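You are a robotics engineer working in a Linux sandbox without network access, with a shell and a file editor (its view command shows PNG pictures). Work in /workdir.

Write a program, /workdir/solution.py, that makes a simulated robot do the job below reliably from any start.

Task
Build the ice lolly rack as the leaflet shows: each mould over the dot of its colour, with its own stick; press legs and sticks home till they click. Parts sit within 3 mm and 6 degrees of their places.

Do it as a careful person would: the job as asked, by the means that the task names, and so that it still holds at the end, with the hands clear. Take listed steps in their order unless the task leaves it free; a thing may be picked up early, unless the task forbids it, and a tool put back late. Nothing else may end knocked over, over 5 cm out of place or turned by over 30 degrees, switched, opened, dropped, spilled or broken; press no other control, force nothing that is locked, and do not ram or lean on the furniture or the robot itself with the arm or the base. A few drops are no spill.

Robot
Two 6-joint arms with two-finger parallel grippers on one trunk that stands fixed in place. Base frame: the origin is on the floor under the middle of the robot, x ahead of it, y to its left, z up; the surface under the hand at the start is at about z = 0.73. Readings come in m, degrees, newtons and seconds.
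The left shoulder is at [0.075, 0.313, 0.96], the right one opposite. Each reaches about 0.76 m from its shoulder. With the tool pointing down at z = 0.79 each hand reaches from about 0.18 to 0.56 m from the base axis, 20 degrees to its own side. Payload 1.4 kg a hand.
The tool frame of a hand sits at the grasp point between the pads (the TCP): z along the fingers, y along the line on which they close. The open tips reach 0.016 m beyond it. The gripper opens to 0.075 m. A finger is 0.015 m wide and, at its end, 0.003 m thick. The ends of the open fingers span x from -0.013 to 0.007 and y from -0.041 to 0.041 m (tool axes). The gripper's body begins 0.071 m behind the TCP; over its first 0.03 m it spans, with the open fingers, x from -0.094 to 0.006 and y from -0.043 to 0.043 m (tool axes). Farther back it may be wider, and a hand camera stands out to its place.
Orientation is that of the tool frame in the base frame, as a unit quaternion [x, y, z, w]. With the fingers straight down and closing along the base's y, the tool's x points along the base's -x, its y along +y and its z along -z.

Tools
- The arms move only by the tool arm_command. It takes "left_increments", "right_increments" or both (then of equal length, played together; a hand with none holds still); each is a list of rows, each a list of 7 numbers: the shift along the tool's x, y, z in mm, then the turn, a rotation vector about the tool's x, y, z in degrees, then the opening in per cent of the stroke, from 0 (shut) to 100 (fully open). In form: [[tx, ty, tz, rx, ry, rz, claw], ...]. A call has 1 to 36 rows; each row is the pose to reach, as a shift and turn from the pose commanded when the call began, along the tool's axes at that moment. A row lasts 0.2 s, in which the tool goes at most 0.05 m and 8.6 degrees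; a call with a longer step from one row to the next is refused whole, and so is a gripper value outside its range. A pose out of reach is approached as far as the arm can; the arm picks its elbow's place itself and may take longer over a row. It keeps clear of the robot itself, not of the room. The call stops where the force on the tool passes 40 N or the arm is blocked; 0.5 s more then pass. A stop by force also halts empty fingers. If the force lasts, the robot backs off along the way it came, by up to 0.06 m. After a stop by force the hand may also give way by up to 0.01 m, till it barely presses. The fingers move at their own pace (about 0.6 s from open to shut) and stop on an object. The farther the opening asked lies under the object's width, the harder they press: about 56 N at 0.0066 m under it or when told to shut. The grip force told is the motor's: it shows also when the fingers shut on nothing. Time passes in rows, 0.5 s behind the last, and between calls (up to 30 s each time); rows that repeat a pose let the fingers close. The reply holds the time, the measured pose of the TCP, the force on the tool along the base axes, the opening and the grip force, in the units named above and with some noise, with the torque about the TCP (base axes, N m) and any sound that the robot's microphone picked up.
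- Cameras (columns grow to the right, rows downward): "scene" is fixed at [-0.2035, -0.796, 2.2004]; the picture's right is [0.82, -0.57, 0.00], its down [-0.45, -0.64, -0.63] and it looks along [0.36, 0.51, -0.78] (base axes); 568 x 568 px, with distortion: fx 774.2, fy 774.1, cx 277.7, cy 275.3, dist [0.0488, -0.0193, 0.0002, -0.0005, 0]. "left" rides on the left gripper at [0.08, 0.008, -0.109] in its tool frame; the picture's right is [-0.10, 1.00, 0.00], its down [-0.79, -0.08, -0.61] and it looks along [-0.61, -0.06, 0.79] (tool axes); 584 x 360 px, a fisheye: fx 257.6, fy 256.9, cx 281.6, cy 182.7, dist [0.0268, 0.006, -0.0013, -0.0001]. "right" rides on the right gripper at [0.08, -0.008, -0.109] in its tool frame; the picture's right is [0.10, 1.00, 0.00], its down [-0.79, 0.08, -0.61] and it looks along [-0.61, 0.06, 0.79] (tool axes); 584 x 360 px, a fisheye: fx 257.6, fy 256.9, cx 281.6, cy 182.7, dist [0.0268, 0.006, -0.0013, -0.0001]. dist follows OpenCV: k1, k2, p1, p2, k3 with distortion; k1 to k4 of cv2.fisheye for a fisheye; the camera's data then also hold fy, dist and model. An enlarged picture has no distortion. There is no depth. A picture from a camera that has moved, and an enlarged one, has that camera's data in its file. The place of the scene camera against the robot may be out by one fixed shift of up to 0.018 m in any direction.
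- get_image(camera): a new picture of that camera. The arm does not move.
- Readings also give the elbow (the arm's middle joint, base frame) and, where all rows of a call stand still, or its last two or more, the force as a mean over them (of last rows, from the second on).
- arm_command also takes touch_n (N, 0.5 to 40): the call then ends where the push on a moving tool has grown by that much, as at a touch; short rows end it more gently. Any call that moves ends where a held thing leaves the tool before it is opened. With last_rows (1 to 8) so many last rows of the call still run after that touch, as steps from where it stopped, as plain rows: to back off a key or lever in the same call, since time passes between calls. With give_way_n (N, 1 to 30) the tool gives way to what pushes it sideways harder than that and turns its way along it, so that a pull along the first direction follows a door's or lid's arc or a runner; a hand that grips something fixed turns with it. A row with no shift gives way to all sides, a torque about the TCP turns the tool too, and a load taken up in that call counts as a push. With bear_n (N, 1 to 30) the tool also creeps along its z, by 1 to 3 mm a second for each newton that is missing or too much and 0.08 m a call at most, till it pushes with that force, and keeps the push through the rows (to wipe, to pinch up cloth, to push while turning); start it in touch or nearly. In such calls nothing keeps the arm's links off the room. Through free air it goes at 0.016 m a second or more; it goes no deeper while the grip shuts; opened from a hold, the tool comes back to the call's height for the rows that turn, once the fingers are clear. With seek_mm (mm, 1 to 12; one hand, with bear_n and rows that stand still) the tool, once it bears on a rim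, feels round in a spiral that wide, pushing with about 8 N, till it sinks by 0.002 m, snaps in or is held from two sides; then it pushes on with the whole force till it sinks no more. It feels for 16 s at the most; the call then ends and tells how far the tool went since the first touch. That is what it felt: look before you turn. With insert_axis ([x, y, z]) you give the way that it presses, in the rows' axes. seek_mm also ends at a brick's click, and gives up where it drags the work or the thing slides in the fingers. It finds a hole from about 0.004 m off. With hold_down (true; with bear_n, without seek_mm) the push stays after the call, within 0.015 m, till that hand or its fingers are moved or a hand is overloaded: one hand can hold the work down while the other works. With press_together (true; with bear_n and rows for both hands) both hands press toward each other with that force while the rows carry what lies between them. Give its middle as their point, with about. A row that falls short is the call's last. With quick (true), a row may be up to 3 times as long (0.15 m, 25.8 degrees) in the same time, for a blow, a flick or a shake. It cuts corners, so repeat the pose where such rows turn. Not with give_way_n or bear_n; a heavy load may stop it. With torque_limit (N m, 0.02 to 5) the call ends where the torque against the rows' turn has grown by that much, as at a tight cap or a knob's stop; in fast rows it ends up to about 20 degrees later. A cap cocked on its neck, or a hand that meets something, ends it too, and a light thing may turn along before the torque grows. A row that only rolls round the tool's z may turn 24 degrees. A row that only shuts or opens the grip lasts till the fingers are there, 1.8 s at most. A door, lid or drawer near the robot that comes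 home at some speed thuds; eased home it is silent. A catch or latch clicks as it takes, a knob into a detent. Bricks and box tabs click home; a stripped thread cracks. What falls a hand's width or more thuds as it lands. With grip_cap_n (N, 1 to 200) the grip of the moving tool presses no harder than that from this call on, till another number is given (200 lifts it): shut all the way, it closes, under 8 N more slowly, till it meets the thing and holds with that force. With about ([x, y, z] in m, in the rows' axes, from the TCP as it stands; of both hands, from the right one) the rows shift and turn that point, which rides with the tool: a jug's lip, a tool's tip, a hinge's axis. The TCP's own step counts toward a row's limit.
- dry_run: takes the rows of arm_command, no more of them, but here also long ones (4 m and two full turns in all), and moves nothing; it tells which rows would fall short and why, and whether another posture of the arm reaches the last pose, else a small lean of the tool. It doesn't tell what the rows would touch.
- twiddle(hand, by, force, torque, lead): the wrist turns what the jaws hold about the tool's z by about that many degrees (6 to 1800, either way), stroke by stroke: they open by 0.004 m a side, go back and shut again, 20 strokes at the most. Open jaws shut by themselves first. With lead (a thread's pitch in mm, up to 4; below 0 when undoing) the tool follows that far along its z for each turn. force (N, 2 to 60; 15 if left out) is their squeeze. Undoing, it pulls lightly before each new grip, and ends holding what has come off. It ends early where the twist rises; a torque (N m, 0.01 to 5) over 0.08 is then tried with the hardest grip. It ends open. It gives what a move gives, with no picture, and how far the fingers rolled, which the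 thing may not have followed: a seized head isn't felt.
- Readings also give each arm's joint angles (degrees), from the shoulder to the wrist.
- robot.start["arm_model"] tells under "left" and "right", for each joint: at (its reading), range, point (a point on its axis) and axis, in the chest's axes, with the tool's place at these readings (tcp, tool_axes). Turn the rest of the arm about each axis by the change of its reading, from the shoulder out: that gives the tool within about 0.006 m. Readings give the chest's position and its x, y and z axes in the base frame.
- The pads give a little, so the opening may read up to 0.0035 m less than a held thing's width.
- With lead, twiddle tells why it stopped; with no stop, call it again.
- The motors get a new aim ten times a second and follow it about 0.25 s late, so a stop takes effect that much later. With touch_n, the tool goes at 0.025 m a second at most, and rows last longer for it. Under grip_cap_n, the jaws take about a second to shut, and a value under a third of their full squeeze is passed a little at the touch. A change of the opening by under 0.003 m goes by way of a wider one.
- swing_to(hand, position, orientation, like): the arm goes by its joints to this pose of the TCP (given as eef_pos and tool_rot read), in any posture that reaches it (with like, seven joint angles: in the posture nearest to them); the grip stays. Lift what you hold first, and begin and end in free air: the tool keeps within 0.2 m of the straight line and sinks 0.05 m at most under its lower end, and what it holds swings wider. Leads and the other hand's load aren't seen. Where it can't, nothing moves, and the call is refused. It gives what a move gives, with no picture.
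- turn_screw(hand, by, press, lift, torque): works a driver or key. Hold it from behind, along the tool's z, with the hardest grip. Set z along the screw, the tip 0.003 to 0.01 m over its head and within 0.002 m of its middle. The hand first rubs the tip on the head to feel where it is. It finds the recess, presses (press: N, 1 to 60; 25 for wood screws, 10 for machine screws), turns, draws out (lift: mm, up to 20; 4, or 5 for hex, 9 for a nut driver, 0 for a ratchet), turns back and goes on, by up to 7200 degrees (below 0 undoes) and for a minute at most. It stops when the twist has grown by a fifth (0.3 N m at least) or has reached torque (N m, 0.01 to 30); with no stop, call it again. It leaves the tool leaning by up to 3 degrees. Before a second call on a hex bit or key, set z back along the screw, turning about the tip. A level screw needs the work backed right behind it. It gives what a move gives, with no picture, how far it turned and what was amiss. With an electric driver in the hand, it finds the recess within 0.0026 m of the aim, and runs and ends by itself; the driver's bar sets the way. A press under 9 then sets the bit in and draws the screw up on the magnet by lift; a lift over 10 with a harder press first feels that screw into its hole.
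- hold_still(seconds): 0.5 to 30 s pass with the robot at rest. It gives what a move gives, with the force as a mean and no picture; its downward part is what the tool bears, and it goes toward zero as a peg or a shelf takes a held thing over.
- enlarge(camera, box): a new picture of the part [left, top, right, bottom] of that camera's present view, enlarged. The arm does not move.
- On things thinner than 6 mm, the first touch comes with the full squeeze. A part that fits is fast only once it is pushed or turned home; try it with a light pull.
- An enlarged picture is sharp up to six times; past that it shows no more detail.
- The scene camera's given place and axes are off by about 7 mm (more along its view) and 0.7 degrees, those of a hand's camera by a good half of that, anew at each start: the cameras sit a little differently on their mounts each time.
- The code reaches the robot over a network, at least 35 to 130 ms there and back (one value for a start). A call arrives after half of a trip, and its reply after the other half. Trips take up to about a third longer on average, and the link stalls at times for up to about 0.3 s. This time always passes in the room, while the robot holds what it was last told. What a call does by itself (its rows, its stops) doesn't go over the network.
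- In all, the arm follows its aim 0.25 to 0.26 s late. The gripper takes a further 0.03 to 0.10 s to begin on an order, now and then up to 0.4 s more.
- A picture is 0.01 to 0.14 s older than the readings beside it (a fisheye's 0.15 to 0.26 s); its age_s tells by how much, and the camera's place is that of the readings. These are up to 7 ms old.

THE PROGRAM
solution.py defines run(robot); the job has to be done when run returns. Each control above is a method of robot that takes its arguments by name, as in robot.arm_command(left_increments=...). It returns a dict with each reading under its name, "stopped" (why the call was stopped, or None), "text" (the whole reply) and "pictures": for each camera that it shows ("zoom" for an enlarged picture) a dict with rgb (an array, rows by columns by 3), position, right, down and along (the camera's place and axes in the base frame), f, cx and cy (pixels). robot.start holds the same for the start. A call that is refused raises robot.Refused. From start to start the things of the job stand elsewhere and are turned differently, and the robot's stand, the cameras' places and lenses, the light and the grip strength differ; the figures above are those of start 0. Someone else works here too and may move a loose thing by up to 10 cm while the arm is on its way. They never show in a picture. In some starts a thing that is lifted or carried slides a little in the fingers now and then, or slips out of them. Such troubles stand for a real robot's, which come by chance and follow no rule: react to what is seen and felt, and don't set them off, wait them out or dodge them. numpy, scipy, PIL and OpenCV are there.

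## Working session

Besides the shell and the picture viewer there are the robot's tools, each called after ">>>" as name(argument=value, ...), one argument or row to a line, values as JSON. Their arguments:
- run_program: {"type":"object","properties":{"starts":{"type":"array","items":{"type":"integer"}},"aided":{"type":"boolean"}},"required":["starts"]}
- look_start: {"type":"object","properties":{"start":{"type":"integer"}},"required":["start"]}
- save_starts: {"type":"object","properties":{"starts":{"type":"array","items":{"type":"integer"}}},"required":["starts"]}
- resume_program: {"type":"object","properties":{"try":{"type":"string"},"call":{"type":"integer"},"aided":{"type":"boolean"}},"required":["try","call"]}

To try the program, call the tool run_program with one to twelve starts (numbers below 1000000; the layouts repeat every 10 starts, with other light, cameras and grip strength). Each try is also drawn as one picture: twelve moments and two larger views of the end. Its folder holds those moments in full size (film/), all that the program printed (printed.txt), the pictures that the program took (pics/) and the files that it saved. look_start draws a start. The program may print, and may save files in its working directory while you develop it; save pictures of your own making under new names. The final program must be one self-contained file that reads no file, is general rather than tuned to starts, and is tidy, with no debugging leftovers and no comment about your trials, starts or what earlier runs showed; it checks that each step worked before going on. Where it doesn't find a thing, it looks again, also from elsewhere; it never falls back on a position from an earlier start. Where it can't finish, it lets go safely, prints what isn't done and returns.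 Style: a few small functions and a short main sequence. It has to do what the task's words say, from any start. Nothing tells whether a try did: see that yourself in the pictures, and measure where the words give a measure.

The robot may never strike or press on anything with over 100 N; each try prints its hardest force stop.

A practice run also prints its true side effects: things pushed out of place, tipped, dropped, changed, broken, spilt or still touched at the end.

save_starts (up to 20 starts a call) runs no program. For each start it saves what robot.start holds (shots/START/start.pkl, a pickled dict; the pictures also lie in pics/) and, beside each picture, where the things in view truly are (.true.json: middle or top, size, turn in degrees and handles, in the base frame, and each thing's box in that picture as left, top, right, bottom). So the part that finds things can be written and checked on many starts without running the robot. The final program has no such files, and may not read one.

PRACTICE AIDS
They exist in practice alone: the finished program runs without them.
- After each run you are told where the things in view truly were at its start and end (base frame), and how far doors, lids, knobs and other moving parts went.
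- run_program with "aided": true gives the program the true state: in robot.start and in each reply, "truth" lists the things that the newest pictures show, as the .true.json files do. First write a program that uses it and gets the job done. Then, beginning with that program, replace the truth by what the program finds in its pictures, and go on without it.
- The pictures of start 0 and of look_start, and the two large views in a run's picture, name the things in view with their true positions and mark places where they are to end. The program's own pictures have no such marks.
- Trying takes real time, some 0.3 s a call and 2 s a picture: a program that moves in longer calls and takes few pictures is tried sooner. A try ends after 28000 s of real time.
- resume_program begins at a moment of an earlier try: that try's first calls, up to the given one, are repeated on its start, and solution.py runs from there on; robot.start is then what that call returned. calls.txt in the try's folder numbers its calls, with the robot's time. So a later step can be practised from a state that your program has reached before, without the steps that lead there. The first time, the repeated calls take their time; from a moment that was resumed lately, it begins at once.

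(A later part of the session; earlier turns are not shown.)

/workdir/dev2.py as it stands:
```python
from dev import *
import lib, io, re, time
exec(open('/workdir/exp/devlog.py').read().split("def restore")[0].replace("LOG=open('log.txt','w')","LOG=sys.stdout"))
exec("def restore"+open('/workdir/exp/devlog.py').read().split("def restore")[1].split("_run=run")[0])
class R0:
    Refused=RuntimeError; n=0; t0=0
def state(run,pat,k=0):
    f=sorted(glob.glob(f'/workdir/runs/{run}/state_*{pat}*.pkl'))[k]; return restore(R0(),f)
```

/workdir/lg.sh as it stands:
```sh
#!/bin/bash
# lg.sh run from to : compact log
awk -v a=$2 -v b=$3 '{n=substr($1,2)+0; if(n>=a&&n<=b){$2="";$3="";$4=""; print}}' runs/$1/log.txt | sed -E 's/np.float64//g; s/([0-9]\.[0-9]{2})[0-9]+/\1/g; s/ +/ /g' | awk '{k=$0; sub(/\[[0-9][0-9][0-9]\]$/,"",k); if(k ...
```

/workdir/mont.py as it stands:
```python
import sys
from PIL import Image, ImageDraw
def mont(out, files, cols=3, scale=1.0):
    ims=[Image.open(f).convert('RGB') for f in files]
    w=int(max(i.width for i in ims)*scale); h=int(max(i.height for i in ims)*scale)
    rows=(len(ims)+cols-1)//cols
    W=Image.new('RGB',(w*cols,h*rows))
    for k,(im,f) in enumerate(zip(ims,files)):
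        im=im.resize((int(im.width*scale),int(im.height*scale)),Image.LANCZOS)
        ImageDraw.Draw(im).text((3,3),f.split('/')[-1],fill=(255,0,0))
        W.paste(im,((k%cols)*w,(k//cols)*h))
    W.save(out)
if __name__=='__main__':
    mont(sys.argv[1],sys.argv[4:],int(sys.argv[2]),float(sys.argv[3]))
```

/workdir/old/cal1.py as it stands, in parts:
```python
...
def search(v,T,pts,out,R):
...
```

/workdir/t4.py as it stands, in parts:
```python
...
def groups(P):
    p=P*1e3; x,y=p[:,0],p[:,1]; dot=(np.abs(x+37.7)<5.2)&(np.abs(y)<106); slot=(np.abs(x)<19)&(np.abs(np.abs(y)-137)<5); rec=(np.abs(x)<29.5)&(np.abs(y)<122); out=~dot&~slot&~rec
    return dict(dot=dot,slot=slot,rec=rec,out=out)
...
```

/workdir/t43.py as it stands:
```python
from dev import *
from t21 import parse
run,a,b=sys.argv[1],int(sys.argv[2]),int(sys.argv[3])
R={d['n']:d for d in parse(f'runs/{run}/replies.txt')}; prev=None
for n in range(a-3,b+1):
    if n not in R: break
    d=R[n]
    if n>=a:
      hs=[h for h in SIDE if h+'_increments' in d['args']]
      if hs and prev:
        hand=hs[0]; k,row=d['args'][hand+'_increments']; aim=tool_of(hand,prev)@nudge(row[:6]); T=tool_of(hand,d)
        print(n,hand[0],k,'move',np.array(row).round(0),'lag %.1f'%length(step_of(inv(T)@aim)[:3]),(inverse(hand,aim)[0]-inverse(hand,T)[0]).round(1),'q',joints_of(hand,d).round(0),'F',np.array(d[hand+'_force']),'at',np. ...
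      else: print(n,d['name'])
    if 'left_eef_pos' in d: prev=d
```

```bash
cd /workdir; cat > ev.sh <<'E'
#!/bin/bash
# ev.sh run : one-line event list
grep -E "=====|TROUBLE|HEARD|STOPPED" runs/$1/log.txt | awk '{$2="";$3="";$4=""; printf "%s|", $0}' | sed -E "s/ +/ /g; s/heard: //g; s/HEARD //g; s/===== //g; s/[]['#]//g; s/TROUBLE the /!/g; s/ mould/M/g; s/ stick/S/g; s/ 0\|/|/g; s/does not sit in its place/nosit/g; s/is caught on something/caught/g; s/snap/+/g; s/pop/-/g; s/, //g" | cut -c1-${2:-2500}; echo
E
chmod +x ev.sh; for s in 50 52 54 55 57 59; do echo == $s; ./ev.sh 023_start$s; done
```

```text
== 50
144 pan|207 leg|235 +|244 leg|287 +|296 plate|343 --|371 +|385 +|387 redM|427 orangeM|467 yellowM|507 greenM|549 blueM|605 purpleM|646 redS|704 +|712 orangeS|739 STOPPED right stopped in row 1 (right hand): the held thing left the tool; the commanded pose is now the measured one|739 !orangeS has left the hand|739 yellowS|768 !yellowS has slid in the fingers|768 yellowS 1|819 --|820 ++|821 --|823 +++|824 --|832 greenS|881 +|885 -|886 +|888 +|890 +|898 blueS|954 -|956 -|957 +|960 -++|961 +-|962 -|969 purpleS|1024 +|1025 -|1032 ++|1042 orangeS 1|1093 -|1099 +|1102 +|1103 -|1125 +|1140 +|1178 -|1179 +|1200 !yellowM nosit|1238 --|1239 ++|1240 --|1261 !greenM nosit|1286 !left hand caught|1363 +|1378 +|1427 --|1428 ++|1429 --|

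== 52
144 pan|187 leg|224 +|234 leg|272 +|281 plate|315 -|316 +|321 -|322 -|343 +|360 +|362 redM|401 orangeM|441 yellowM|492 greenM|531 blueM|577 purpleM|613 redS|672 +|680 orangeS|733 --|734 ++|735 --|772 +|774 -|775 +|798 !orangeS nosit|798 yellowS|824 thud|824 STOPPED right stopped in row 8 (right hand): the held thing left the tool; the commanded pose is now the measured one|824 !yellowS has left the hand|824 greenS|894 -|895 +|896 -|897 ++|900 -|901 -|902 +|947 !greenS nosit|947 blueS|1011 -|1014 +|1016 -|1017 +|1021 -|1022 +++|1031 purpleS|1059 !right hand caught|1059 yellowS 1|1134 --|1136 +|1137 -+|1146 purpleS 1|1204 +|1205 -|1208 ++|1210 -|1231 +|1247 +|1261 +|1265 --|1284 +|1299 +|1375 +|1414 --|1416 +|1436 !yellowM nosit|1465 -|1468 +|1468 !right hand caught|1469 -|1487 TROUBLE no finger reaches the spot to press on|1510 +|1511 +-|1512 +|1513 --|1532 !greenS nosit|1560 +|1597 +|1700 --|1701 +|1703 -|1725 !greenM nosit|

== 54
153 pan|198 leg|234 +|236 -|242 leg|282 +|305 +|307 plate|353 -|355 -|383 +|399 +|401 redM|447 orangeM|486 yellowM|528 greenM|566 blueM|656 purpleM|699 redS|794 --|796 +|807 orangeS|875 -|876 ++|880 +|890 yellowS|958 -|960 ++|970 greenS|1035 --|1036 +++|1046 blueS|1109 --|1111 +|1121 purpleS|1183 +|1184 -|1189 +|1190 -|1191 +|1192 -|1193 +|1194 -+|1224 -|1226 +|1227 -|1229 +|1254 +|1289 +|1307 -|1308 +|1325 -|1326 +|1344 -|1345 +|1368 -|1384 -|1389 +|1404 +|1425 --|1440 +|1441 -|1442 ++|1461 --|1474 ++|1478 -|1495 +|1512 +|

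== 55
146 pan|199 leg|239 +|240 -|247 leg|286 +|308 +|310 plate|352 -|353 -|381 +|397 +|399 redM|440 orangeM|476 yellowM|513 greenM|554 blueM|606 purpleM|648 redS|683 --|685 +|686 -|687 +|689 +|691 -|696 orangeS|742 +|751 -++|752 +-|753 +|772 yellowS|837 --|838 +|839 -|840 +|841 -|842 +|851 greenS|878 !greenS caught|878 blueS|913 ++|914 -|923 purpleS|937 !purpleS is no longer where it was|937 greenS 1|1010 +|1011 -|1013 +|1014 -|1017 ++|1018 --|1020 +|1029 purpleS 1|1068 +|1071 +|1092 +|

== 57
146 pan|191 leg|226 +|236 leg|272 +|273 -|274 +|281 plate|301 STOPPED left stopped in row 6 (left hand): the held thing left the tool; the commanded pose is now the measured one|301 !plate has left the hand|301 plate 1|335 -|337 -|361 +|380 +|382 redM|409 --|442 orangeM|480 yellowM|522 greenM|548 !greenM has slid in the fingers|548 greenM 1|609 blueM|649 purpleM|704 +|720 +|722 redS|774 +|783 orangeS|837 +|845 yellowS|908 +|916 greenS|973 +|981 blueS|1015 --|1018 +|1027 purpleS|1092 +|1094 -|1095 +|1099 +|1125 +|1229 !blueM nosit|1252 --|1254 +|1255 -|1259 +|1280 !purpleM nosit|1293 +|1352 !yellowM nosit|1401 !redS nosit|1450 !orangeS nosit|1482 --|1504 !yellowS nosit|1541 +|1542 -|1567 !greenM nosit|

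== 59
146 pan|196 leg|241 +|249 leg|290 +|298 plate|336 -|337 -|360 +|379 +|380 -|416 +|418 redM|457 orangeM|495 yellowM|539 greenM|579 blueM|622 purpleM|661 redS|728 +|736 orangeS|799 +|807 yellowS|867 +|901 --|920 !yellowS nosit|920 greenS|937 STOPPED right stopped in row 12 (right hand): the force on the tool passed its limit at 40 N (the readings are from after the stop); the commanded pose is now the measured one 0.0186|937 !right arm was stopped: stopped in row 12 (right hand): the force on the tool passed its limit at 40 N (the readings are from after the stop); the commanded pose is now the measured one|938 greenS 1|938 !right arm finds no free way|939 greenS 2|940 ++|1052 +-|1053 +|1054 -|1061 blueS|1087 +|1127 -|1128 -|1135 +|1144 purpleS|1171 !right hand caught|1172 purpleS 1|1214 +|1215 -|1217 +|1218 +|1219 -|1238 +|1253 +|1288 --|1290 +|1291 -|1342 +|1358 +|1397 --|
```

```bash
cd /workdir; sed -n 40,80p dev.py; cat rp.py; ls runs/023_start56/pics | tail -3; du -sh runs/023_start5[04]
```

```text
    return v
def load(i,run='011'):
    d=pickle.load(open(f'/workdir/runs/{run}_start{10+i}/data.pkl','rb')); room=Room(FakeRobot(d['start'])); room.robot_pose=d['robot_pose']
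    for a,s in zip(room.arms,d['arms']): a.__dict__.update(s)
    room.fixed=GROUND+WOODWORK+PALE_THINGS
    room.views=[mkview(v) for h,v in d['views']]; room.fingers=[(h,mkview(v),T,w) for h,v,T,w in d['fingers']]
    tr={}
    for f in glob.glob(f'/workdir/shots/{i}/pics/*.true.json'):
        for t in json.load(open(f))['things']: tr[(t['name'],tuple(t['centre']))]=t
    c=[t for t in tr.values() if t['name']=='rack plate'][0]['centre']; room.origin=np.array([c[0]+.125,c[1],.759])
    room.truth=[dict(t,at=np.array(t['centre'])-room.origin) for t in tr.values()]
    return room
def plot(series,title='',size=(400,300)):
    im=np.full((size[1],size[0],3),255,np.uint8); P=np.vstack([np.c_[x,y] for x,y in series]); lo,hi=P.min(0),P.max(0); rng=np.random.default_rng(0)
    f=lambda p:np.rint([20,size[1]-20]+(p-lo)/(hi-lo+1e-9)*[size[0]-40,40-size[1]]).astype(int)
    z=f(np.zeros(2)); cv2.line(im,(int(z[0]),0),(int(z[0]),999),(200,200,200)); cv2.line(im,(0,int(z[1])),(999,int(z[1])),(200,200,200))
    for x,y in series:
        c=tuple(int(a) for a in rng.integers(0,220,3)); p=f(np.c_[x,y]); cv2.polylines(im,[p],False,c,1,cv2.LINE_AA)
        for q in p: cv2.circle(im,tuple(map(int,q)),2,c,-1)
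    cv2.putText(im,f'{title} x {lo[0]:.2f}..{hi[0]:.2f} y {lo[1]:.2f}..{hi[1]:.2f}',(5,12),0,.42,(0,0,0)); return im
"""views of a recorded run, rebuilt with the run's calibration"""
from dev2 import *
from t21 import parse
class Rec:
    def __init__(s,run):
        s.run=run; s.room=state(run,'surveyed'); s.R={d['n']:d for d in parse(f'/workdir/runs/{run}/replies.txt')}
        pics=[p for p in sorted(glob.glob(f'/workdir/runs/{run}/pics/*.png'),key=lambda p:int(os.path.basename(p).split('_')[0])) if not os.path.basename(p).startswith('000')]
        s.pics=dict(zip([n for n,d in s.R.items() if d['name'] in('get_image','enlarge')],pics))
    def goto(s,n):
        while 'left_eef_pos' not in s.R[n]: n-=1
        s.room.reply=s.R[n]
        for a in s.room.arms: a.aim=tool_of(a.hand,s.R[n]); a.swivel=a.read[0]
    def arm(s,n): return s.room.arms[s.R[n]['args']['camera']=='right']
    def view(s,n): s.goto(n); return s.arm(n).view_of(loadpic(s.pics[n]))
173_right.png
176_right.json
176_right.png
146M	runs/023_start50
121M	runs/023_start54
```

```bash
cd /workdir; ./lg.sh 023_start54 1183 1564 120 | grep -v "onto"
```

```text
#1183 HEARD ['heard: snap']
#1183 press 1 [ 0. 0.8 34.3] h34.3 [-0.2 -0.4 -0.1] [0.0, -1.7, 1.8] m3
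#1184 HEARD ['heard: pop']
#1184 press 2.6 [-0.1 0.6 30.6] h30.6 [-0.1 -0.3 -0.1] [1.7, 0.0, 2.6] m4
#1185 press 2.6 [-0.4 0.8 29.6] h29.6 [-0.1 -0.2 -0.2] [1.2, -0.3, 2.3] m4
#1186 press 4.2 [-0.3 0.7 27.3] h27.3 [-0.1 -0.3 -0.3] [3.5, -5.3, 5.0] m4
#1187 press 5.8 [-0.1 0.4 26.3] h26.3 [-0.1 -0.3 -0.3] [1.3, -1.1, 6.4] m4
#1188 press 7.4 [-0.6 0.4 21.6] h21.6 [-0.1 0. -0.1] [-1.0, 1.2, 6.4] m4
#1189 HEARD ['heard: snap']
#1189 press 7.4 [-5.4 3.6 6.2] h6.2 [ 1.3 1.5 -0.4] [0.1, 0.7, 5.1] m3
#1190 HEARD ['heard: pop']
#1190 press 7.4 [-3.4 3. 6.1] h6.1 [ 1.1 0.6 -0.2] [0.2, -0.7, 8.6] m4
#1191 HEARD ['heard: snap']
#1191 press 9 [-2.6 1.5 6.6] h6.6 [ 0.7 -0. -0.3] [-1.8, 1.4, 11.3] m3
#1192 HEARD ['heard: pop']
#1192 press 10.6 [-2.5 1.3 6.4] h6.4 [ 0.6 -0.1 -0.3] [-2.4, 1.6, 11.0] m4
#1193 HEARD ['heard: snap']
#1193 press 12.2 [-2.3 1.1 6.7] h6.7 [ 0.5 -0.1 -0.2] [-2.4, 2.4, 10.2] m3
#1194 HEARD ['heard: pop, snap']
#1194 relaxed [-3.4 2.9 6.3] h6.3 [ 0.8 -0.1 -0.3] [-0.7, 0.7, -0.7] m3
#1201 sits purple stick 0.64 [-4.91 5.26 8.11 0.2 0.16 -0.91] 8.16 [224]
#1214 sits purple stick 0.66 [-5.84 4.36 7.68 0.05 0.28 -1.59] 7.74 [229]
#1224 HEARD ['heard: pop']
#1225 press on purple stick 0 4 [-3.56 0.74 9.2 ] 4
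#1226 HEARD ['heard: snap']
#1226 press on purple stick 0 7 [-3.23 0.93 8.81] 3
#1227 HEARD ['heard: pop']
#1227 press on purple stick 0 10 [0.36 0.1 6.61] 4
#1228 press on purple stick 0 13 [3.09 0.37 5.78] 4
#1229 HEARD ['heard: snap']
#1239 sits purple stick 0.63 [ 0.03 1.11 1.51 0.34 3.97 -1.17] 2.46 [235]
#1254 HEARD ['heard: snap']
#1271 press on leg 0 3 [0.85 0.79 1.25] 2
#1272 press on leg 0 6 [0.96 0.72 1.39] 2
#1289 HEARD ['heard: snap']
#1289 press on red stick 0 4 [ 2.83 -2.19 4.95] 1
#1290 press on red stick 0 7 [ 1.2 -2.55 4.28] 1
#1291 press on red stick 0 10 [-0.01 -2.5 3.56] 1
#1292 press on red stick 0 13 [-0.89 -2.07 3. ] 1
#1307 HEARD ['heard: pop']
#1308 HEARD ['heard: snap']
#1308 press on leg 0 4 [ 0.54 -0.66 2.01] 1
#1325 HEARD ['heard: pop']
#1326 HEARD ['heard: snap']
#1326 press on leg 0 4 [2.37 1.61 1.07] 1
#1344 HEARD ['heard: pop']
#1345 HEARD ['heard: snap']
#1345 press on leg 0 4 [ 0.72 -1.38 1.54] 1
#1364 press on leg 0 4 [1.47 0.89 1.55] 1
#1365 press on leg 0 8 [1.7 0.7 1.27] 1
#1366 press on leg 1.5 6 [1.51 2.04 1.73] 1
#1367 press on leg -1.5 6 [1.55 0.34 1.66] 1
#1368 HEARD ['heard: pop']
#1384 HEARD ['heard: pop']
#1385 press on red stick 0 4 [ 0.6 -0.61 2.77] 3
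#1386 press on red stick 0 7 [ 0.91 -0.82 2.98] 3
#1387 press on red stick 0 10 [ 0.3 -0.56 2.86] 3
#1388 press on red stick 0 13 [-0.25 -0.68 3.07] 3
#1389 HEARD ['heard: snap']
#1403 press on orange stick 0 4 [-0.33 -2.92 3.61] 2
#1404 HEARD ['heard: snap']
#1404 press on orange stick 0 7 [-0.25 -3.14 3.82] 1
#1405 press on orange stick 0 10 [-0.7 -2.97 3.51] 1
#1406 press on orange stick 0 13 [-1.3 -2.81 3.62] 1
#1421 press on yellow stick 0 4 [ 1.4 -2.52 4.26] 1
#1422 press on yellow stick 0 7 [ 0.89 -2.15 4.19] 1
#1423 press on yellow stick 0 10 [ 0.43 -2.8 4.42] 1
#1424 press on yellow stick 0 13 [-0.75 -2.34 3.43] 1
#1425 HEARD ['heard: pop, pop']
#1440 HEARD ['heard: snap']
#1441 HEARD ['heard: pop']
#1441 press on green stick 0 4 [1.65 0.55 3.9 ] 3
#1442 HEARD ['heard: snap, snap']
#1442 press on green stick 0 7 [1.25 1.17 3.11] 1
#1443 press on green stick 0 10 [0.98 1.39 2.52] 1
#1444 press on green stick 0 13 [0.17 1.89 2.12] 1
#1458 press on blue stick 0 4 [-0.19 4.58 2.91] 1
#1459 press on blue stick 0 7 [-0.23 4.7 2.84] 1
#1460 press on blue stick 0 10 [-0.23 4.64 2.57] 1
#1461 HEARD ['heard: pop, pop']
#1461 press on blue stick 0 13 [-0.25 4.09 1.82] 3
#1474 HEARD ['heard: snap, snap']
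#1475 press on purple stick 0 4 [2.76 0.89 3.63] 1
#1476 press on purple stick 0 7 [0.78 0.38 2.6 ] 1
#1477 press on purple stick 0 10 [-0.39 0.61 1.47] 1
#1478 HEARD ['heard: pop']
#1478 press on purple stick 0 13 [-0.92 0.55 0.69] 2
#1495 HEARD ['heard: snap']
#1512 HEARD ['heard: snap']
#1526 sits red mould 0.47 [ 1.73 -0.78 2.53 0.26 -0.82 0.32] 2.76 [241]
#1526 sits orange mould 0.49 [ 0.77 0.27 3.7 -1.4 -1.82 0.5 ] 4.30 [247]
#1526 sits yellow mould 0.42 [ 3.22 -0.85 -0.98 -1.2 -0.42 -0.88] 1.24 [253]
#1526 sits red stick 0.60 [ 2.64 -0.4 -0.5 0.02 0.53 -0.22] 0.62 [259]
#1526 sits orange stick 0.66 [ 1.48 -0.69 -0.11 0.63 0.75 -1.04] 0.34 [265]
#1526 sits yellow stick 0.60 [ 1.84 -0.54 0.05 0.9 -0.32 -0.93] 0.24 [271]
#1528 sits orange mould 0.42 [ 1.53 -1.75 5.83 0.43 -0.46 -0.03] 5.99 [275]
#1537 sits orange mould 0.59 [-1.51 0.03 1.87 -0.11 -0.3 0.85] 1.94 [279]
#1550 sits green mould 0.51 [ 0.03 1.64 1.76 0.44 -0.4 -0.36] 1.90 [285]
#1550 sits blue mould 0.44 [-0.77 2.44 1.04 -0.09 -0.97 1.06] 1.27 [291]
#1550 sits purple mould 0.35 [0.14 1.23 5.65 1.47 0.61 1.19] 6.00 [297]
#1550 sits green stick 0.48 [-0.52 1.75 2.47 -0.17 -0.21 -0.58] 2.53 [303]
#1550 sits blue stick 0.61 [-0.96 0.76 2.08 0.36 0.39 -1.14] 2.21 [309]
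#1550 sits purple stick 0.57 [-1.4 1. 1.94 0.42 0.47 -1.1 ] 2.08 [315]
#1552 sits purple mould 0.40 [ 0.62 0.87 8.06 -0.55 -1.79 4.03] 8.52 [319]
#1562 sits purple mould 0.55 [-0.53 0.67 0.17 -0.59 -1.12 -1.53] 0.49 [323]
```

```bash
cd /workdir; cat > t50.py <<'E'
import glob,re,sys
for f in sorted(glob.glob(f'runs/{sys.argv[1]}_*/log.txt')):
    cur=None; out=''; snd=''
    for l in open(f):
        if '=====' in l:
            if out: print(out)
            cur='stick' in l; out=''; name=f[-10:-8]+l.split()[-3][:2]
        if not cur: continue
        if 'HEARD' in l: snd+=l.count('snap')*'+'+l.count('pop')*'-'
        m=re.search(r' (press ([\d.]+)|lowered|relaxed) \[\s*(\S+)\s+(\S+)\s+(\S+)\s*\] h',l)
        if m:
            x,y,z=map(float,m.groups()[2:])
            if m.group(1)=='lowered': out=out+name+' ' ; snd=''
            if m.group(2) is None and m.group(1)=='lowered' or 24<z<36 and abs(x)+abs(y)<3 and not snd: last=''; continue
            out+='%s:%.0f%s%s '%((m.group(2) or 'R').split('.')[0],z,'(%.0f,%.0f)'%(x,y) if max(abs(x),abs(y))>1.5 else '',snd); snd=''
        m=re.search(r'sits \w+ stick (\S+) \[\s*(\S+)\s+(\S+)\s+(\S+)',l)
        if m and out and '=>' not in out: out+='=> %.2f %.0f %.0f %.1f'%tuple(map(float,m.groups()))
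    if out: print(out)
E
python3 t50.py 023
```

```text
50re 4:24 5:17 5:13 5:8 5:4 5:1+ R:1 => 0.65 2 -1 1.9
50ye 1:37 7:22-- 7:17++ 7:13-- 7:6 7:2+++ R:2-- => 0.72 0 -4 -0.7
50gr 4:26- 5:24+ 7:16 7:10+ 7:6 7:1+ R:1 => 0.72 1 -1 -0.0
50bl 2:21- 2:22(2,-0) 4:16- 4:13+ 5:8 5:6 7:1++- 7:1+- R:0- => 0.70 2 3 -0.4
50pu 1:23(2,1)+ 1:18(2,1)- 1:12(2,1) 1:7(2,1) 1:5(2,1) 2:4(2,1) 4:4(2,1) 5:4(3,1) 7:-0(2,1)++ 7:-0(2,1) R:0(2,1) => 0.73 2 1 -0.1
50or 4:26(0,-3) 5:20(1,-2) 5:15(1,-2)+ 5:9(0,-2) 5:4(1,-2) 5:2(0,-2)+ 7:1- R:0(0,-2) => 0.68 1 2 -0.0
51ye 1:24(-3,1) 1:24(-2,1)-- 2:23(-2,1) 4:22 5:18+ 5:15+ 7:9 7:4(-2,0)+ 7:4(-2,0) 9:4- 10:5- 12:5 R:3(-2,1) => 0.69 2 1 4.1
51gr 1:22(-4,-3) 1:12(-4,-2) 1:5 1:5 2:4 4:4 5:1+ R:1 => 0.72 0 -1 0.6
51bl 1:34-- 4:27+ 5:25- 7:15 7:7 7:2+ 7:2 R:2 => 0.67 -3 3 0.2
51pu 2:28+ 2:27- 4:22(1,-2)+ 4:18(1,-2) 4:16 5:15(1,-2) 7:8(0,-2)- 7:3(1,-2)++ 7:3(1,-2)- 9:4(2,-2) 10:4(2,-2) 12:4(2,-1)+ R:2(1,-2)- => 0.61 1 0 0.1
51re 1:32(3,0) 1:31(3,0) 2:27(3,0) 2:27(3,0)+ 4:24(3,0) 4:22(3,0) 5:17(4,0) 5:14(4,0) 5:10(4,0) 5:5(3,0) 5:2(3,0)+ 7:1(3,1) R:1(3,1) => 0.74 3 1 -0.5
51or 1:36 1:35- 2:33+ 5:28(-2,-1)+ 7:22-- 7:7(-7,4) R:8(-8,4)+ => 0.47 -3 3 9.0
52re 7:26(1,-2) 9:16(0,-2) 9:7(-0,-2) 9:1(-0,-2)+ R:2 => 0.71 -2 -2 1.3
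52or 9:14(-1,-2)-- 9:7(-6,4)++ 9:6(-5,4)-- 10:6(-4,3) 12:6(-3,2) R:8(-3,3) => 0.78 -4 4 6.6
52gr 1:28(-4,1) 1:21(-5,2) 1:15(-4,1) 1:10(-4,2) 1:7(-3,-0) 1:6(-2,-1)- 2:7(-0,-2)+ 4:7(-0,-2)- 5:6(-1,-2)++ 7:6(-1,-3) 9:6(-1,-3) 10:6(-1,-3)- 12:5(-2,-3)- R:7+ => 0.40 -0 1 4.5
52bl 1:32- 2:27+ 5:24- 5:20+ 5:17(2,1) 5:13 5:11 7:2- 7:1+++ 9:1 R:1 => 0.68 2 -0 1.6
52ye 2:30(2,-2) 2:28(2,-1) 4:28(2,-2) 5:27(2,-2) 7:26(2,-2) 9:15(-1,-2)-- 9:6(-4,0) 9:6(-2,0)+ 10:1(-2,-0)+- 10:1(-2,-0) R:4 => 0.56 5 1 0.2
52pu 4:26(1,-2)+ 5:26(1,-2)- 7:16(-1,-3) 7:6(-2,-2) 7:0(-2,-2)++ 7:-0(-2,-2) R:0- => 0.78 1 -0 0.3
53re 5:18 5:13 5:8 5:3 5:2+ R:1 => 0.74 1 0 1.8
53or 7:19 7:13 7:6(-2,0) 7:6(-2,0) 9:7(-2,-0) 10:7(-2,-1) 12:7(-2,-0) R:7(-3,0) => 0.73 3 -1 3.4
53ye 1:39(1,2) 2:39(1,3) 7:12(-3,-3)-- 7:12 9:12 10:12 12:12 R:11(2,-0)++ => 0.53 -0 2 2.8
53gr 7:20-- 7:14++ 7:7-- 7:1+++ R:1-- => 0.69 -1 -0 0.2
53bl 4:27(2,0)++ 5:23 5:20 5:16 5:14 7:4 7:2+ R:1 => 0.73 0 -0 0.2
53pu 1:34-- 2:29+ 2:28- 7:16 7:5(-0,-2) 7:1+ 7:1 R:0 => 0.59 -2 0 0.9
54re 7:23 7:8(-8,3) R:8(-8,4) => 0.48 -6 3 6.3
54or 5:25- 7:20++ 7:14 7:7 7:2 7:0+ 9:0 R:0 => 0.72 -0 3 -2.6
54ye 7:21 7:17 7:11- 7:5 7:2++ 7:2 R:1 => 0.79 5 3 0.1
54gr 7:17 7:11 7:3-- 7:0+++ 9:1 R:0 => 0.78 -2 0 -0.6
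54bl 2:27(1,-2) 2:27(1,-2) 4:27(1,-2) 5:26(2,-2) 7:14(-1,-3)-- 7:5(-1,-2) 7:1(-1,-2)+ 7:1(-1,-2) R:0 => 0.75 -0 0 -0.1
54pu 1:34+ 2:31- 7:22 7:6(-5,4)+ 7:6(-3,3)- 9:7(-3,2)+ 10:6(-2,1)- 12:7(-2,1)+ R:6(-3,3)+- => 0.64 -5 5 8.1
55re 2:27-- 5:25+ 7:16- 7:1(-1,3)+ 7:1(-2,1) R:1(-2,1)+ => 0.64 -1 1 0.6
55or 1:29(2,-1)+ 2:23(2,-1) 2:23(2,-1) 4:19(2,-1) 4:16(2,-1) 5:11(2,-1) 5:6(2,-1) 5:6(2,-1) 7:1++- 7:1+- R:1+ => 0.72 1 -5 3.6
55ye 4:27-- 5:26+ 7:19- 7:13+ 7:6- 7:1+ 7:1 R:1(-2,2) => 0.69 -1 2 0.4
55bl 1:28(2,1) 2:25(2,1) 4:8(-3,-2) 4:4 4:3 5:1(0,2)++ 7:1- R:0(-0,2) => 0.55 -0 1 0.4
55gr 1:35- 2:28+ 4:27- 7:19(0,2) 7:14++ 7:7-- 7:5 9:0+ 9:1 R:1(-0,2) => 0.67 -1 1 0.8
55pu 7:20(2,-1) 7:12 7:3(1,-2) 7:2+ 9:2 R:2 => 0.59 -0 -2 0.4
57re 5:19 5:15 5:9 5:4 5:1+ R:1 => 0.72 1 -1 0.7
57or 7:20 7:14 7:8(2,0) 7:3 7:1+ R:2 => 0.72 2 3 2.1
57ye 5:21(1,-2) 5:16(1,-2) 5:13(1,-2) 5:9(1,-2) 5:5(1,-2) 5:2(1,-2)+ R:2(1,-2) => 0.68 2 -2 1.7
57gr 5:20 5:15 5:11 5:6 5:2+ R:2 => 0.65 3 3 2.5
57bl 1:22 1:13 1:7 1:5-- 2:5(1,2) 4:4(1,2) 5:2(2,1)+ 7:1(2,1) R:1(2,1) => 0.58 1 -1 0.8
57pu 1:30(3,-1) 1:28(3,-1) 2:26(3,-1)+ 4:23(3,-1) 5:18(3,-2)- 5:14(2,-2)+ 5:11(2,-2) 5:7(3,-2) 5:5(3,-2) 7:1(2,-2)+ 7:1(2,-2) R:1(2,-1) => 0.76 1 -0 0.4
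58re 1:16(-2,2) 1:7(-2,1) 1:7(-2,-2)-- 2:7(-1,-4) 4:6(-2,-4) 5:5(-1,-4) 7:1(1,-2)++ 7:1(1,-2) R:1(-0,-3)- => 0.76 -1 1 0.7
58or 2:29+ 7:21 7:16 7:11 7:7 7:2+ 7:2+- R:1+ => 0.76 -1 2 -0.5
58ye 7:17 7:11 7:6 7:1+ R:1 => 0.75 0 -0 0.2
58gr 7:22 7:8(-5,4) 7:8(-3,4)-- 9:8(-2,3) 10:8(-1,3) 12:8(-1,3)+ R:8(-2,3)+- => 0.77 -0 2 4.8
58pu 7:18-- 7:11 7:3 7:0+ 9:1 R:0(-2,2) => 0.68 -2 -0 -0.6
58bl 5:25+ 7:12(-1,-2)- 7:2(-2,-2)+++ 7:2 R:1 => 0.74 3 0 -0.8
59re 7:18 7:12 7:4 7:0+ R:1 => 0.69 -0 -1 1.6
59or 5:22 5:18 5:15 5:11 5:7 5:2+ R:2 => 0.65 1 2 0.2
59ye 7:22 7:17 7:12 7:7 7:3+ R:3 => 0.71 1 -1 3.6
59gr 1:26(-1,-3) 1:20(-1,-2) 1:13(-1,-2) 1:8(-0,-2) 1:8(-0,-2) 2:8 4:8 5:6 7:2+- 7:2+ R:2- => 0.60 -1 -1 2.1
59bl 2:22- 2:18- 2:13 2:10 2:6 2:6 4:6 5:5 7:1+ 7:1 R:1 => 0.65 2 2 1.7
59pu 7:17+ 7:10- 7:7 9:3+ 9:3+ R:2(-0,2)- => 0.64 -2 3 2.2
```

```bash
cd /workdir; ./lg.sh 023_start59 867 945 140 | grep -v "onto"; python3 t43.py 023_start59 930 940 | cut -c1-200; for s in 51 53 58; do echo == $s; ./ev.sh 023_start$s; done
```

```text
#867 HEARD ['heard: snap']
#867 press 7.4 [ 0.1 -0.8 2.6] h2.6 [-0.4 -0.2 0.1] [0.2, 0.1, 6.5] m0
#868 relaxed [ 0.5 -0.2 3. ] h3.0 [-0.1 -0.3 0.2] [1.3, -1.8, 0.7] m0
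#875 sits yellow stick 0.71 [ 0.59 -0.63 3.57 0.94 -0.28 -0.71] 3.75 [162]
#886 sits yellow stick 0.68 [ 1.17 -0.85 5.5 0.36 -0.52 -0.08] 5.66 [167]
#897 press on yellow stick 0 4 [-0.09 0.89 5.5 ] 0
#898 press on yellow stick 0 7 [0.02 0.77 4.82] 0
#899 press on yellow stick 0 10 [-0.07 1.17 4.69] 0
#900 press on yellow stick 0 13 [-0.15 1.46 4.69] 0
#901 HEARD ['heard: pop, pop']
#911 sits yellow stick 0.59 [ 0.55 -0.43 5.41 0.13 0.05 -0.25] 5.43 [173]
#920 sits yellow stick 0.62 [ 1.07 -0.19 4.48 -0.14 -0.18 -0.24] 4.53 [179]
#920 TROUBLE the yellow stick does not sit in its place
#920 ===== green stick 0
#926 inspect 0.79 [ 0.42 -1.77 2.87 1.22 0.41 5.26] [182]
#926 try right 3.90 [ 1. 1. 12.62 -48.93 68.8 5.37 -3.63]
#926 try right 5.82 [ 1. 1. -4. 28. 111.38 0. 0. ]
#930 pre-grasp 0.94 [ 1.35 -0.3 -0.32 0.05 -0.07 -0. ] [183]
#933 gripped [ 0.05 0.05 -0.18 -0.36 0.12 -0.14] 0.01 0.02
#937 STOPPED right stopped in row 12 (right hand): the force on the tool passed its limit at 40 N (the readings are from after the stop); th
#937 TROUBLE the right arm was stopped: stopped in row 12 (right hand): the force on the tool passed its limit at 40 N (the readings are fro
#938 ===== green stick 1
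#938 own right 28.44 pass ((4.12), (0.04), array([ 0. , 13.93, 11.25, 111.18, 111.18, -28.47]), array([-104.94, 31.18, 145.49, -24.79, 4.54,
#938 TROUBLE the right arm finds no free way
#939 ===== green stick 2
#939 own right 28.44 pass ((4.12), (0.04), array([ 0. , 13.93, 11.25, 111.18, 111.18, -28.47]), array([-126.45, -1.58, 173.14, -2.68, -7.9 ,
#940 HEARD ['heard: snap, snap']
#944 watch 0 225.2 [ 0. 0. 0. -0. -0. 0.] 0.00 [184]
930 enlarge
931 r 5 move [ 2.  3. 30.  0.  0. -0. 42.] lag 1.7 [ 0.4  0.4 -0.6  0.4  0.5  0.2] q [-14.  12. 148. -18.  -2.   0.] F [-1.   0.4  1.1] at [ 0.38 -0.38  0.8 ] 
932 r 6 move [ 1.  1. 37.  0.  0. -0. 42.] lag 0.5 [-0.3 -0.  -0.1  0.3 -0.5 -0.3] q [-13.  22. 144. -24.  -0.   1.] F [-0.3  0.3  1.5] at [ 0.4  -0.38  0.77] 
933 r 3 move [-0.  0.  0. -0. -0. -0.  0.] lag 0.4 [ 0.1  0.   0.1 -0.1  0.1  0.2] q [-13.  22. 144. -24.  -0.   1.] F [-0.9 -0.6  0.8] at [ 0.4  -0.38  0.77] 
934 r 9 move [ -0.  -9. -61.  -0.   0.  -0.   0.] lag 6.8 [-0.4 -1.5  0.7 -1.  -0.6 -0.3] q [-15.   6. 149. -11.  -2.  -1.] F [ 4.4 -0.3 -3.6] at [ 0.36 -0.38  0.81] 
935 r 2 move [-5. -1. -3. -0. -2.  0.  0.] lag 11.3 [ 0.2  0.  -0.9 -0.9  0.3  0.3] q [-16.   5. 150. -11.  -2.  -2.] F [ 3.2  0.1 -4.7] at [ 0.36 -0.38  0.81] 
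936 r 3 move [-11.   0.   1.   0.  -2.   0.   0.] lag 10.8 [ 0.2  0.  -0.5 -1.5  0.4  0.3] q [-16.   5. 150. -11.  -2.  -1.] F [ 1.  -0.2 -5.5] at [ 0.36 -0.38  0.81] 
937 r 12 move [-1.  8. 61.  0. -0.  0.  0.] lag 31.6 [ 0.5  4.9  0.4 -1.   0.3  0.3] q [-14.  18. 144. -22.  -1.   0.] F [-0.1  0.2  0.7] at [ 0.41 -0.38  0.79] 
938 r 6 move [-27.   2. -31.  -0.   0.  -0.   0.] lag 35.1 [ 0.1 -2.  -1.5 -2.5 -1.   0. ] q [-14.  11. 143.  -8.  -0.   0.] F [ 1.6 -1.1 -9.9] at [ 0.38 -0.38  0.8 ] 
939 r 7 move [ 10.  -3. -29.   1.   6.   0.   0.] lag 7.5 [ 0.5 -0.5 -1.   1.5 -0.8  0.2] q [-14.   6. 141.   5.   2.   0.] F [  2.9  -2.3 -12.8] at [ 0.35 -0.38  0.82] 
940 r 18 move [  88.  257. -196.  -34.   70.   52.    0.] lag 16.1 [ 0.3  2.9  2.2 -1.  -1.8  3.4] q [ 13.   1. 136.  30. -57.  75.] F [ 0.5 -0.4 -0.4] at [ 0.27 -0.08  0.95] snap, snap
== 51
147 pan|193 leg|234 +|237 -|246 leg|291 +|293 -|314 +|315 -|331 +|347 +|349 plate|385 --|418 +|436 +|438 redM|478 orangeM|514 yellowM|552 greenM|592 blueM|603 TROUBLE neither hand can get at the blueM|603 purpleM|641 blueM 1|651 TROUBLE no finger reaches the spot to press on|651 blueM 2|659 TROUBLE no finger reaches the spot to press on|659 blueM 3|758 --|780 !blueM nosit|780 blueM 4|834 +|849 +|851 redS|861 !redS is no longer where it was|861 orangeS|869 TROUBLE neither hand can get at the orangeS|869 yellowS|924 --|927 +|928 +|930 +|932 -|933 -|966 ++|987 greenS|1050 +|1059 blueS|1098 --|1101 +|1102 -|1105 +|1114 purpleS|1171 +|1172 -|1173 +|1177 -|1178 ++|1179 -|1182 +|1183 -|1191 redS 1|1204 !redS is no longer where it was|1204 orangeS 1|1229 !fingers have missed the orangeS|1229 redS 2|1240 !redS is no longer where it was|1240 orangeS 2|1261 TROUBLE neither hand can get at the orangeS|1264 redS 3|1274 !redS is no longer where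 it was|1274 orangeS 3|1295 TROUBLE neither hand can get at the orangeS|1295 redS 4|1360 +|1367 +|1379 orangeS 4|1399 TROUBLE neither hand can get at the orangeS|1399 orangeS 5|1410 !orangeS is no longer where it was|1410 orangeS 6|1464 -|1465 +|1468 +|1469 --|1471 +|1517 !orangeS nosit|1517 orangeS 7|1571 !orangeS nosit|1571 orangeS 8|1708 !orangeS nosit|1708 orangeS 9|1791 !orangeS is not to be seen|1791 orangeS 10|

== 53
144 pan|200 leg|236 +|244 leg|285 +|286 -|307 -|308 +|327 +|329 plate|373 --|380 ++|388 redM|430 orangeM|463 !orangeM caught|465 yellowM|499 greenM|530 blueM|575 purpleM|609 orangeM 1|653 redS|712 +|721 orangeS|824 +|845 !orangeS nosit|845 yellowS|888 --|893 ++|923 +|934 greenS|988 --|989 ++|990 --|991 +++|992 --|999 blueS|1060 ++|1066 +|1074 purpleS|1105 --|1106 +|1107 -|1112 +|1134 +|1152 +|1154 -|1155 +|1188 --|1191 !left hand caught|1233 !yellowM nosit|1256 +|1259 -|1311 !orangeS nosit|1332 ++|1352 !yellowS nosit|1394 -|1395 +|1418 !greenM nosit|1443 --|1445 !right hand caught|1473 +|1474 -|1532 +|1534 orangeS 1|1553 !orangeS is no longer where it was|1553 orangeS 2|1573 !orangeS is no longer where it was|1573 orangeS 3|1662 !orangeS is not to be seen|1662 orangeS 4|1771 -|1772 +|1787 +|

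== 58
145 pan|189 leg|225 +|235 leg|277 +|285 plate|303 STOPPED right stopped in row 9 (right hand): the held thing left the tool; the commanded pose is now the measured one|303 !plate has left the hand|303 plate 1|340 -|342 -|368 +|384 +|386 redM|427 orangeM|437 TROUBLE neither hand can get at the orangeM|437 yellowM|478 greenM|514 blueM|562 purpleM|626 orangeM 1|648 TROUBLE neither hand can get at the orangeM|650 orangeM 2|669 TROUBLE neither hand can get at the orangeM|671 orangeM 3|748 redS|806 --|810 ++|812 -|820 orangeS|881 +|888 +|889 +-|890 +|897 yellowS|965 +|973 greenS|1005 STOPPED left None 0.0203|1005 !left arm falls short|1005 greenS 1|1050 --|1053 +|1054 -+|1086 +|1109 !greenS nosit|1109 blueS|1115 TROUBLE neither hand can get at the blueS|1115 purpleS|1159 --|1162 +|1171 blueS 1|1190 !fingers have missed the blueS|1190 blueS 2|1210 !fingers have missed the blueS|1210 blueS 3|1282 +|1283 -|1284 +++|1307 -|1308 +|1375 -|1392 -|1393 +|1408 +|1430 --|1448 +|1449 +|1489 --|1490 +|1491 ++|1586 --|1588 +|1589 -|1622 +|1623 -|1625 +|1626 -|1628 +|1648 !blueM nosit|1660 +|
```

```bash
cd /workdir/runs/023_start59; python3 ../../mont.py ../../v/m1.png 3 0.7 n181.jpg n182.jpg n183.jpg n166.jpg n172.jpg n178.jpg; cd ../..;  ./lg.sh 023_start59 940 1061 140 | grep -v "onto" | head -40
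```

```text
#940 HEARD ['heard: snap, snap']
#944 watch 0 225.2 [ 0. 0. 0. -0. -0. 0.] 0.00 [184]
#948 watch 0.22 8.06 [-9.08 -0.48 2.37 0.39 3.02 0.36] 0.00 [185]
#952 watch 0.83 0.89 [ 9.63 -10.13 12.17 -69.21 32.91 63.34] 0.00 [186]
#952 own right 12.9 pass ((4.36), (0.00), array([ -7.64, -0. , -22.53, 83.38, 0. , 159.52]), array([ 92.28, 137.5 , 291.98, 82.72, -9.28, -2
#958 watch 0.97 5.78 [ 0.16 -0.06 0.35 4.69 -0.08 1.19] 0.00 [187]
#962 watch 0.86 0.92 [ 0.67 -2.06 -0.74 1.68 -1.3 0.48] 0.00 [188]
#965 pre-grasp 0.93 [ 2.15 -0.84 -0.01 1.09 0.41 -0.73] [189]
#971 gripped [ 0.19 -0.61 -0.36 0. 0.01 -0.16] 0.00 0.00
#974 own left 60.05 pass ((2.30), (0.00), array([ -8.06, -0. , 26.86, -178.06, -0. , 26.34]), array([-92.88, 199.52, 162.5 , 49.07, 59.66, -
#978 watch 0.79 2.5 [-0.23 0.11 3.66 0.33 12.55 0.65] 0.00 [190]
#981 watch 0.79 1.15 [-1.11 0.56 5.37 -0.63 12.38 -0.04] 0.00 [191]
#981 own left 59.63 pass ((2.30), (0.00), array([ -8.06, -0. , 26.86, -178.06, -0. , 26.34]), array([ 81.43, 103.07, 173.45, 60.09, 30.59, -
#987 watch 0.84 2.14 [ 0.43 -0.31 -0.48 0.52 0.27 0.33] 0.00 [192]
#991 watch 0.68 1.26 [ 1.88 -0.67 -4.27 2.15 -7.98 1.41] 0.00 [193]
#994 watch 0.78 0.96 [ 1.76 -0.1 -5.97 0.18 -12.77 0.1 ] 0.00 [194]
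#994 own left 60.1 pass ((2.30), (0.00), array([ -8.06, -0. , 26.86, -178.06, -0. , 26.34]), array([ 76.18, 144.14, 178.68, 26.73, 68.28, -9
#1000 watch 0.76 2.67 [ 1. 0.07 3.61 0.55 12.85 0.15] 0.00 [195]
#1004 watch 0.65 0.83 [-0.17 -0.19 0.1 0.46 0.18 0.51] 0.00 [196]
#1007 watch 0.75 0.70 [-0.41 -0.19 0.09 0.72 0.15 0.41] 0.00 [197]
#1010 watch 0.76 0.66 [-0.23 1.04 -0.04 0.91 0.11 0.05] 0.00 [198]
#1013 watch 0.79 0.57 [-0.18 0.78 -0.09 1.15 0.13 0.11] 0.00 [199]
#1017 pre-grasp 0.96 [-0.09 -1.13 -0.35 0.24 -0.25 -0.36] [200]
#1024 gripped [-0.46 1.19 0.77 -0.48 -0.12 0.06] 0.00 0.00
#1027 own right 0.08 pass None
#1030 watch 0.96 1.20 [-0.33 0.16 0.97 0.05 0.45 0.4 ] 0.00 [201]
#1033 watch 1 0.81 [ 0.36 -0.05 -0.38 0.19 0.36 0.58] 0.00 [202]
#1039 in hand [ 0.55 0.07 -0.38 0.11 0.45 0.63]
#1042 entered [-0.1 -1.1 46.5] h46.5 [ 0.2 -0.5 0.1] [1.0, -0.4, 1.5] m0
#1043 lowered [ 0.9 -0.7 33.2] h33.2 [ 0.3 -0.6 0. ] [-0.4, -0.2, 0.1] m0
#1044 press 1 [-1.4 -2.6 26.2] h26.2 [-0.2 -0.1 0. ] [0.2, 0.2, 0.6] m1
#1045 press 1 [-0.6 -2.1 19.9] h19.9 [-0.1 -0.2 0. ] [0.4, -0.2, 1.0] m1
#1046 press 1 [-0.7 -2.1 13.3] h13.3 [-0. -0.2 0.1] [0.0, -0.6, 0.0] m1
#1047 press 1 [-0.3 -2. 8.3] h8.3 [-0. -0.2 0.1] [0.7, 1.8, 2.1] m1
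#1048 press 1 [-0.2 -1.8 8. ] h8.0 [ 0. -0.3 0.1] [1.3, 0.7, 6.1] m1
#1049 press 2.6 [-0.6 -1.4 7.8] h7.8 [ 0.1 -0.3 0.2] [0.0, -1.2, 5.5] m1
#1050 press 4.2 [-0.8 -1.3 7.7] h7.7 [ 0.2 -0.4 0.2] [0.5, 0.1, 8.2] m1
#1051 press 5.8 [-0.3 -1.1 6.3] h6.3 [ 0.2 -0.4 0.1] [-1.1, -1.3, 9.6] m1
#1052 HEARD ['heard: snap, pop']
#1052 press 7.4 [-0.9 -1.2 1.9] h1.9 [ 0. -0.1 0.1] [-2.1, 0.2, 8.9] m1
```

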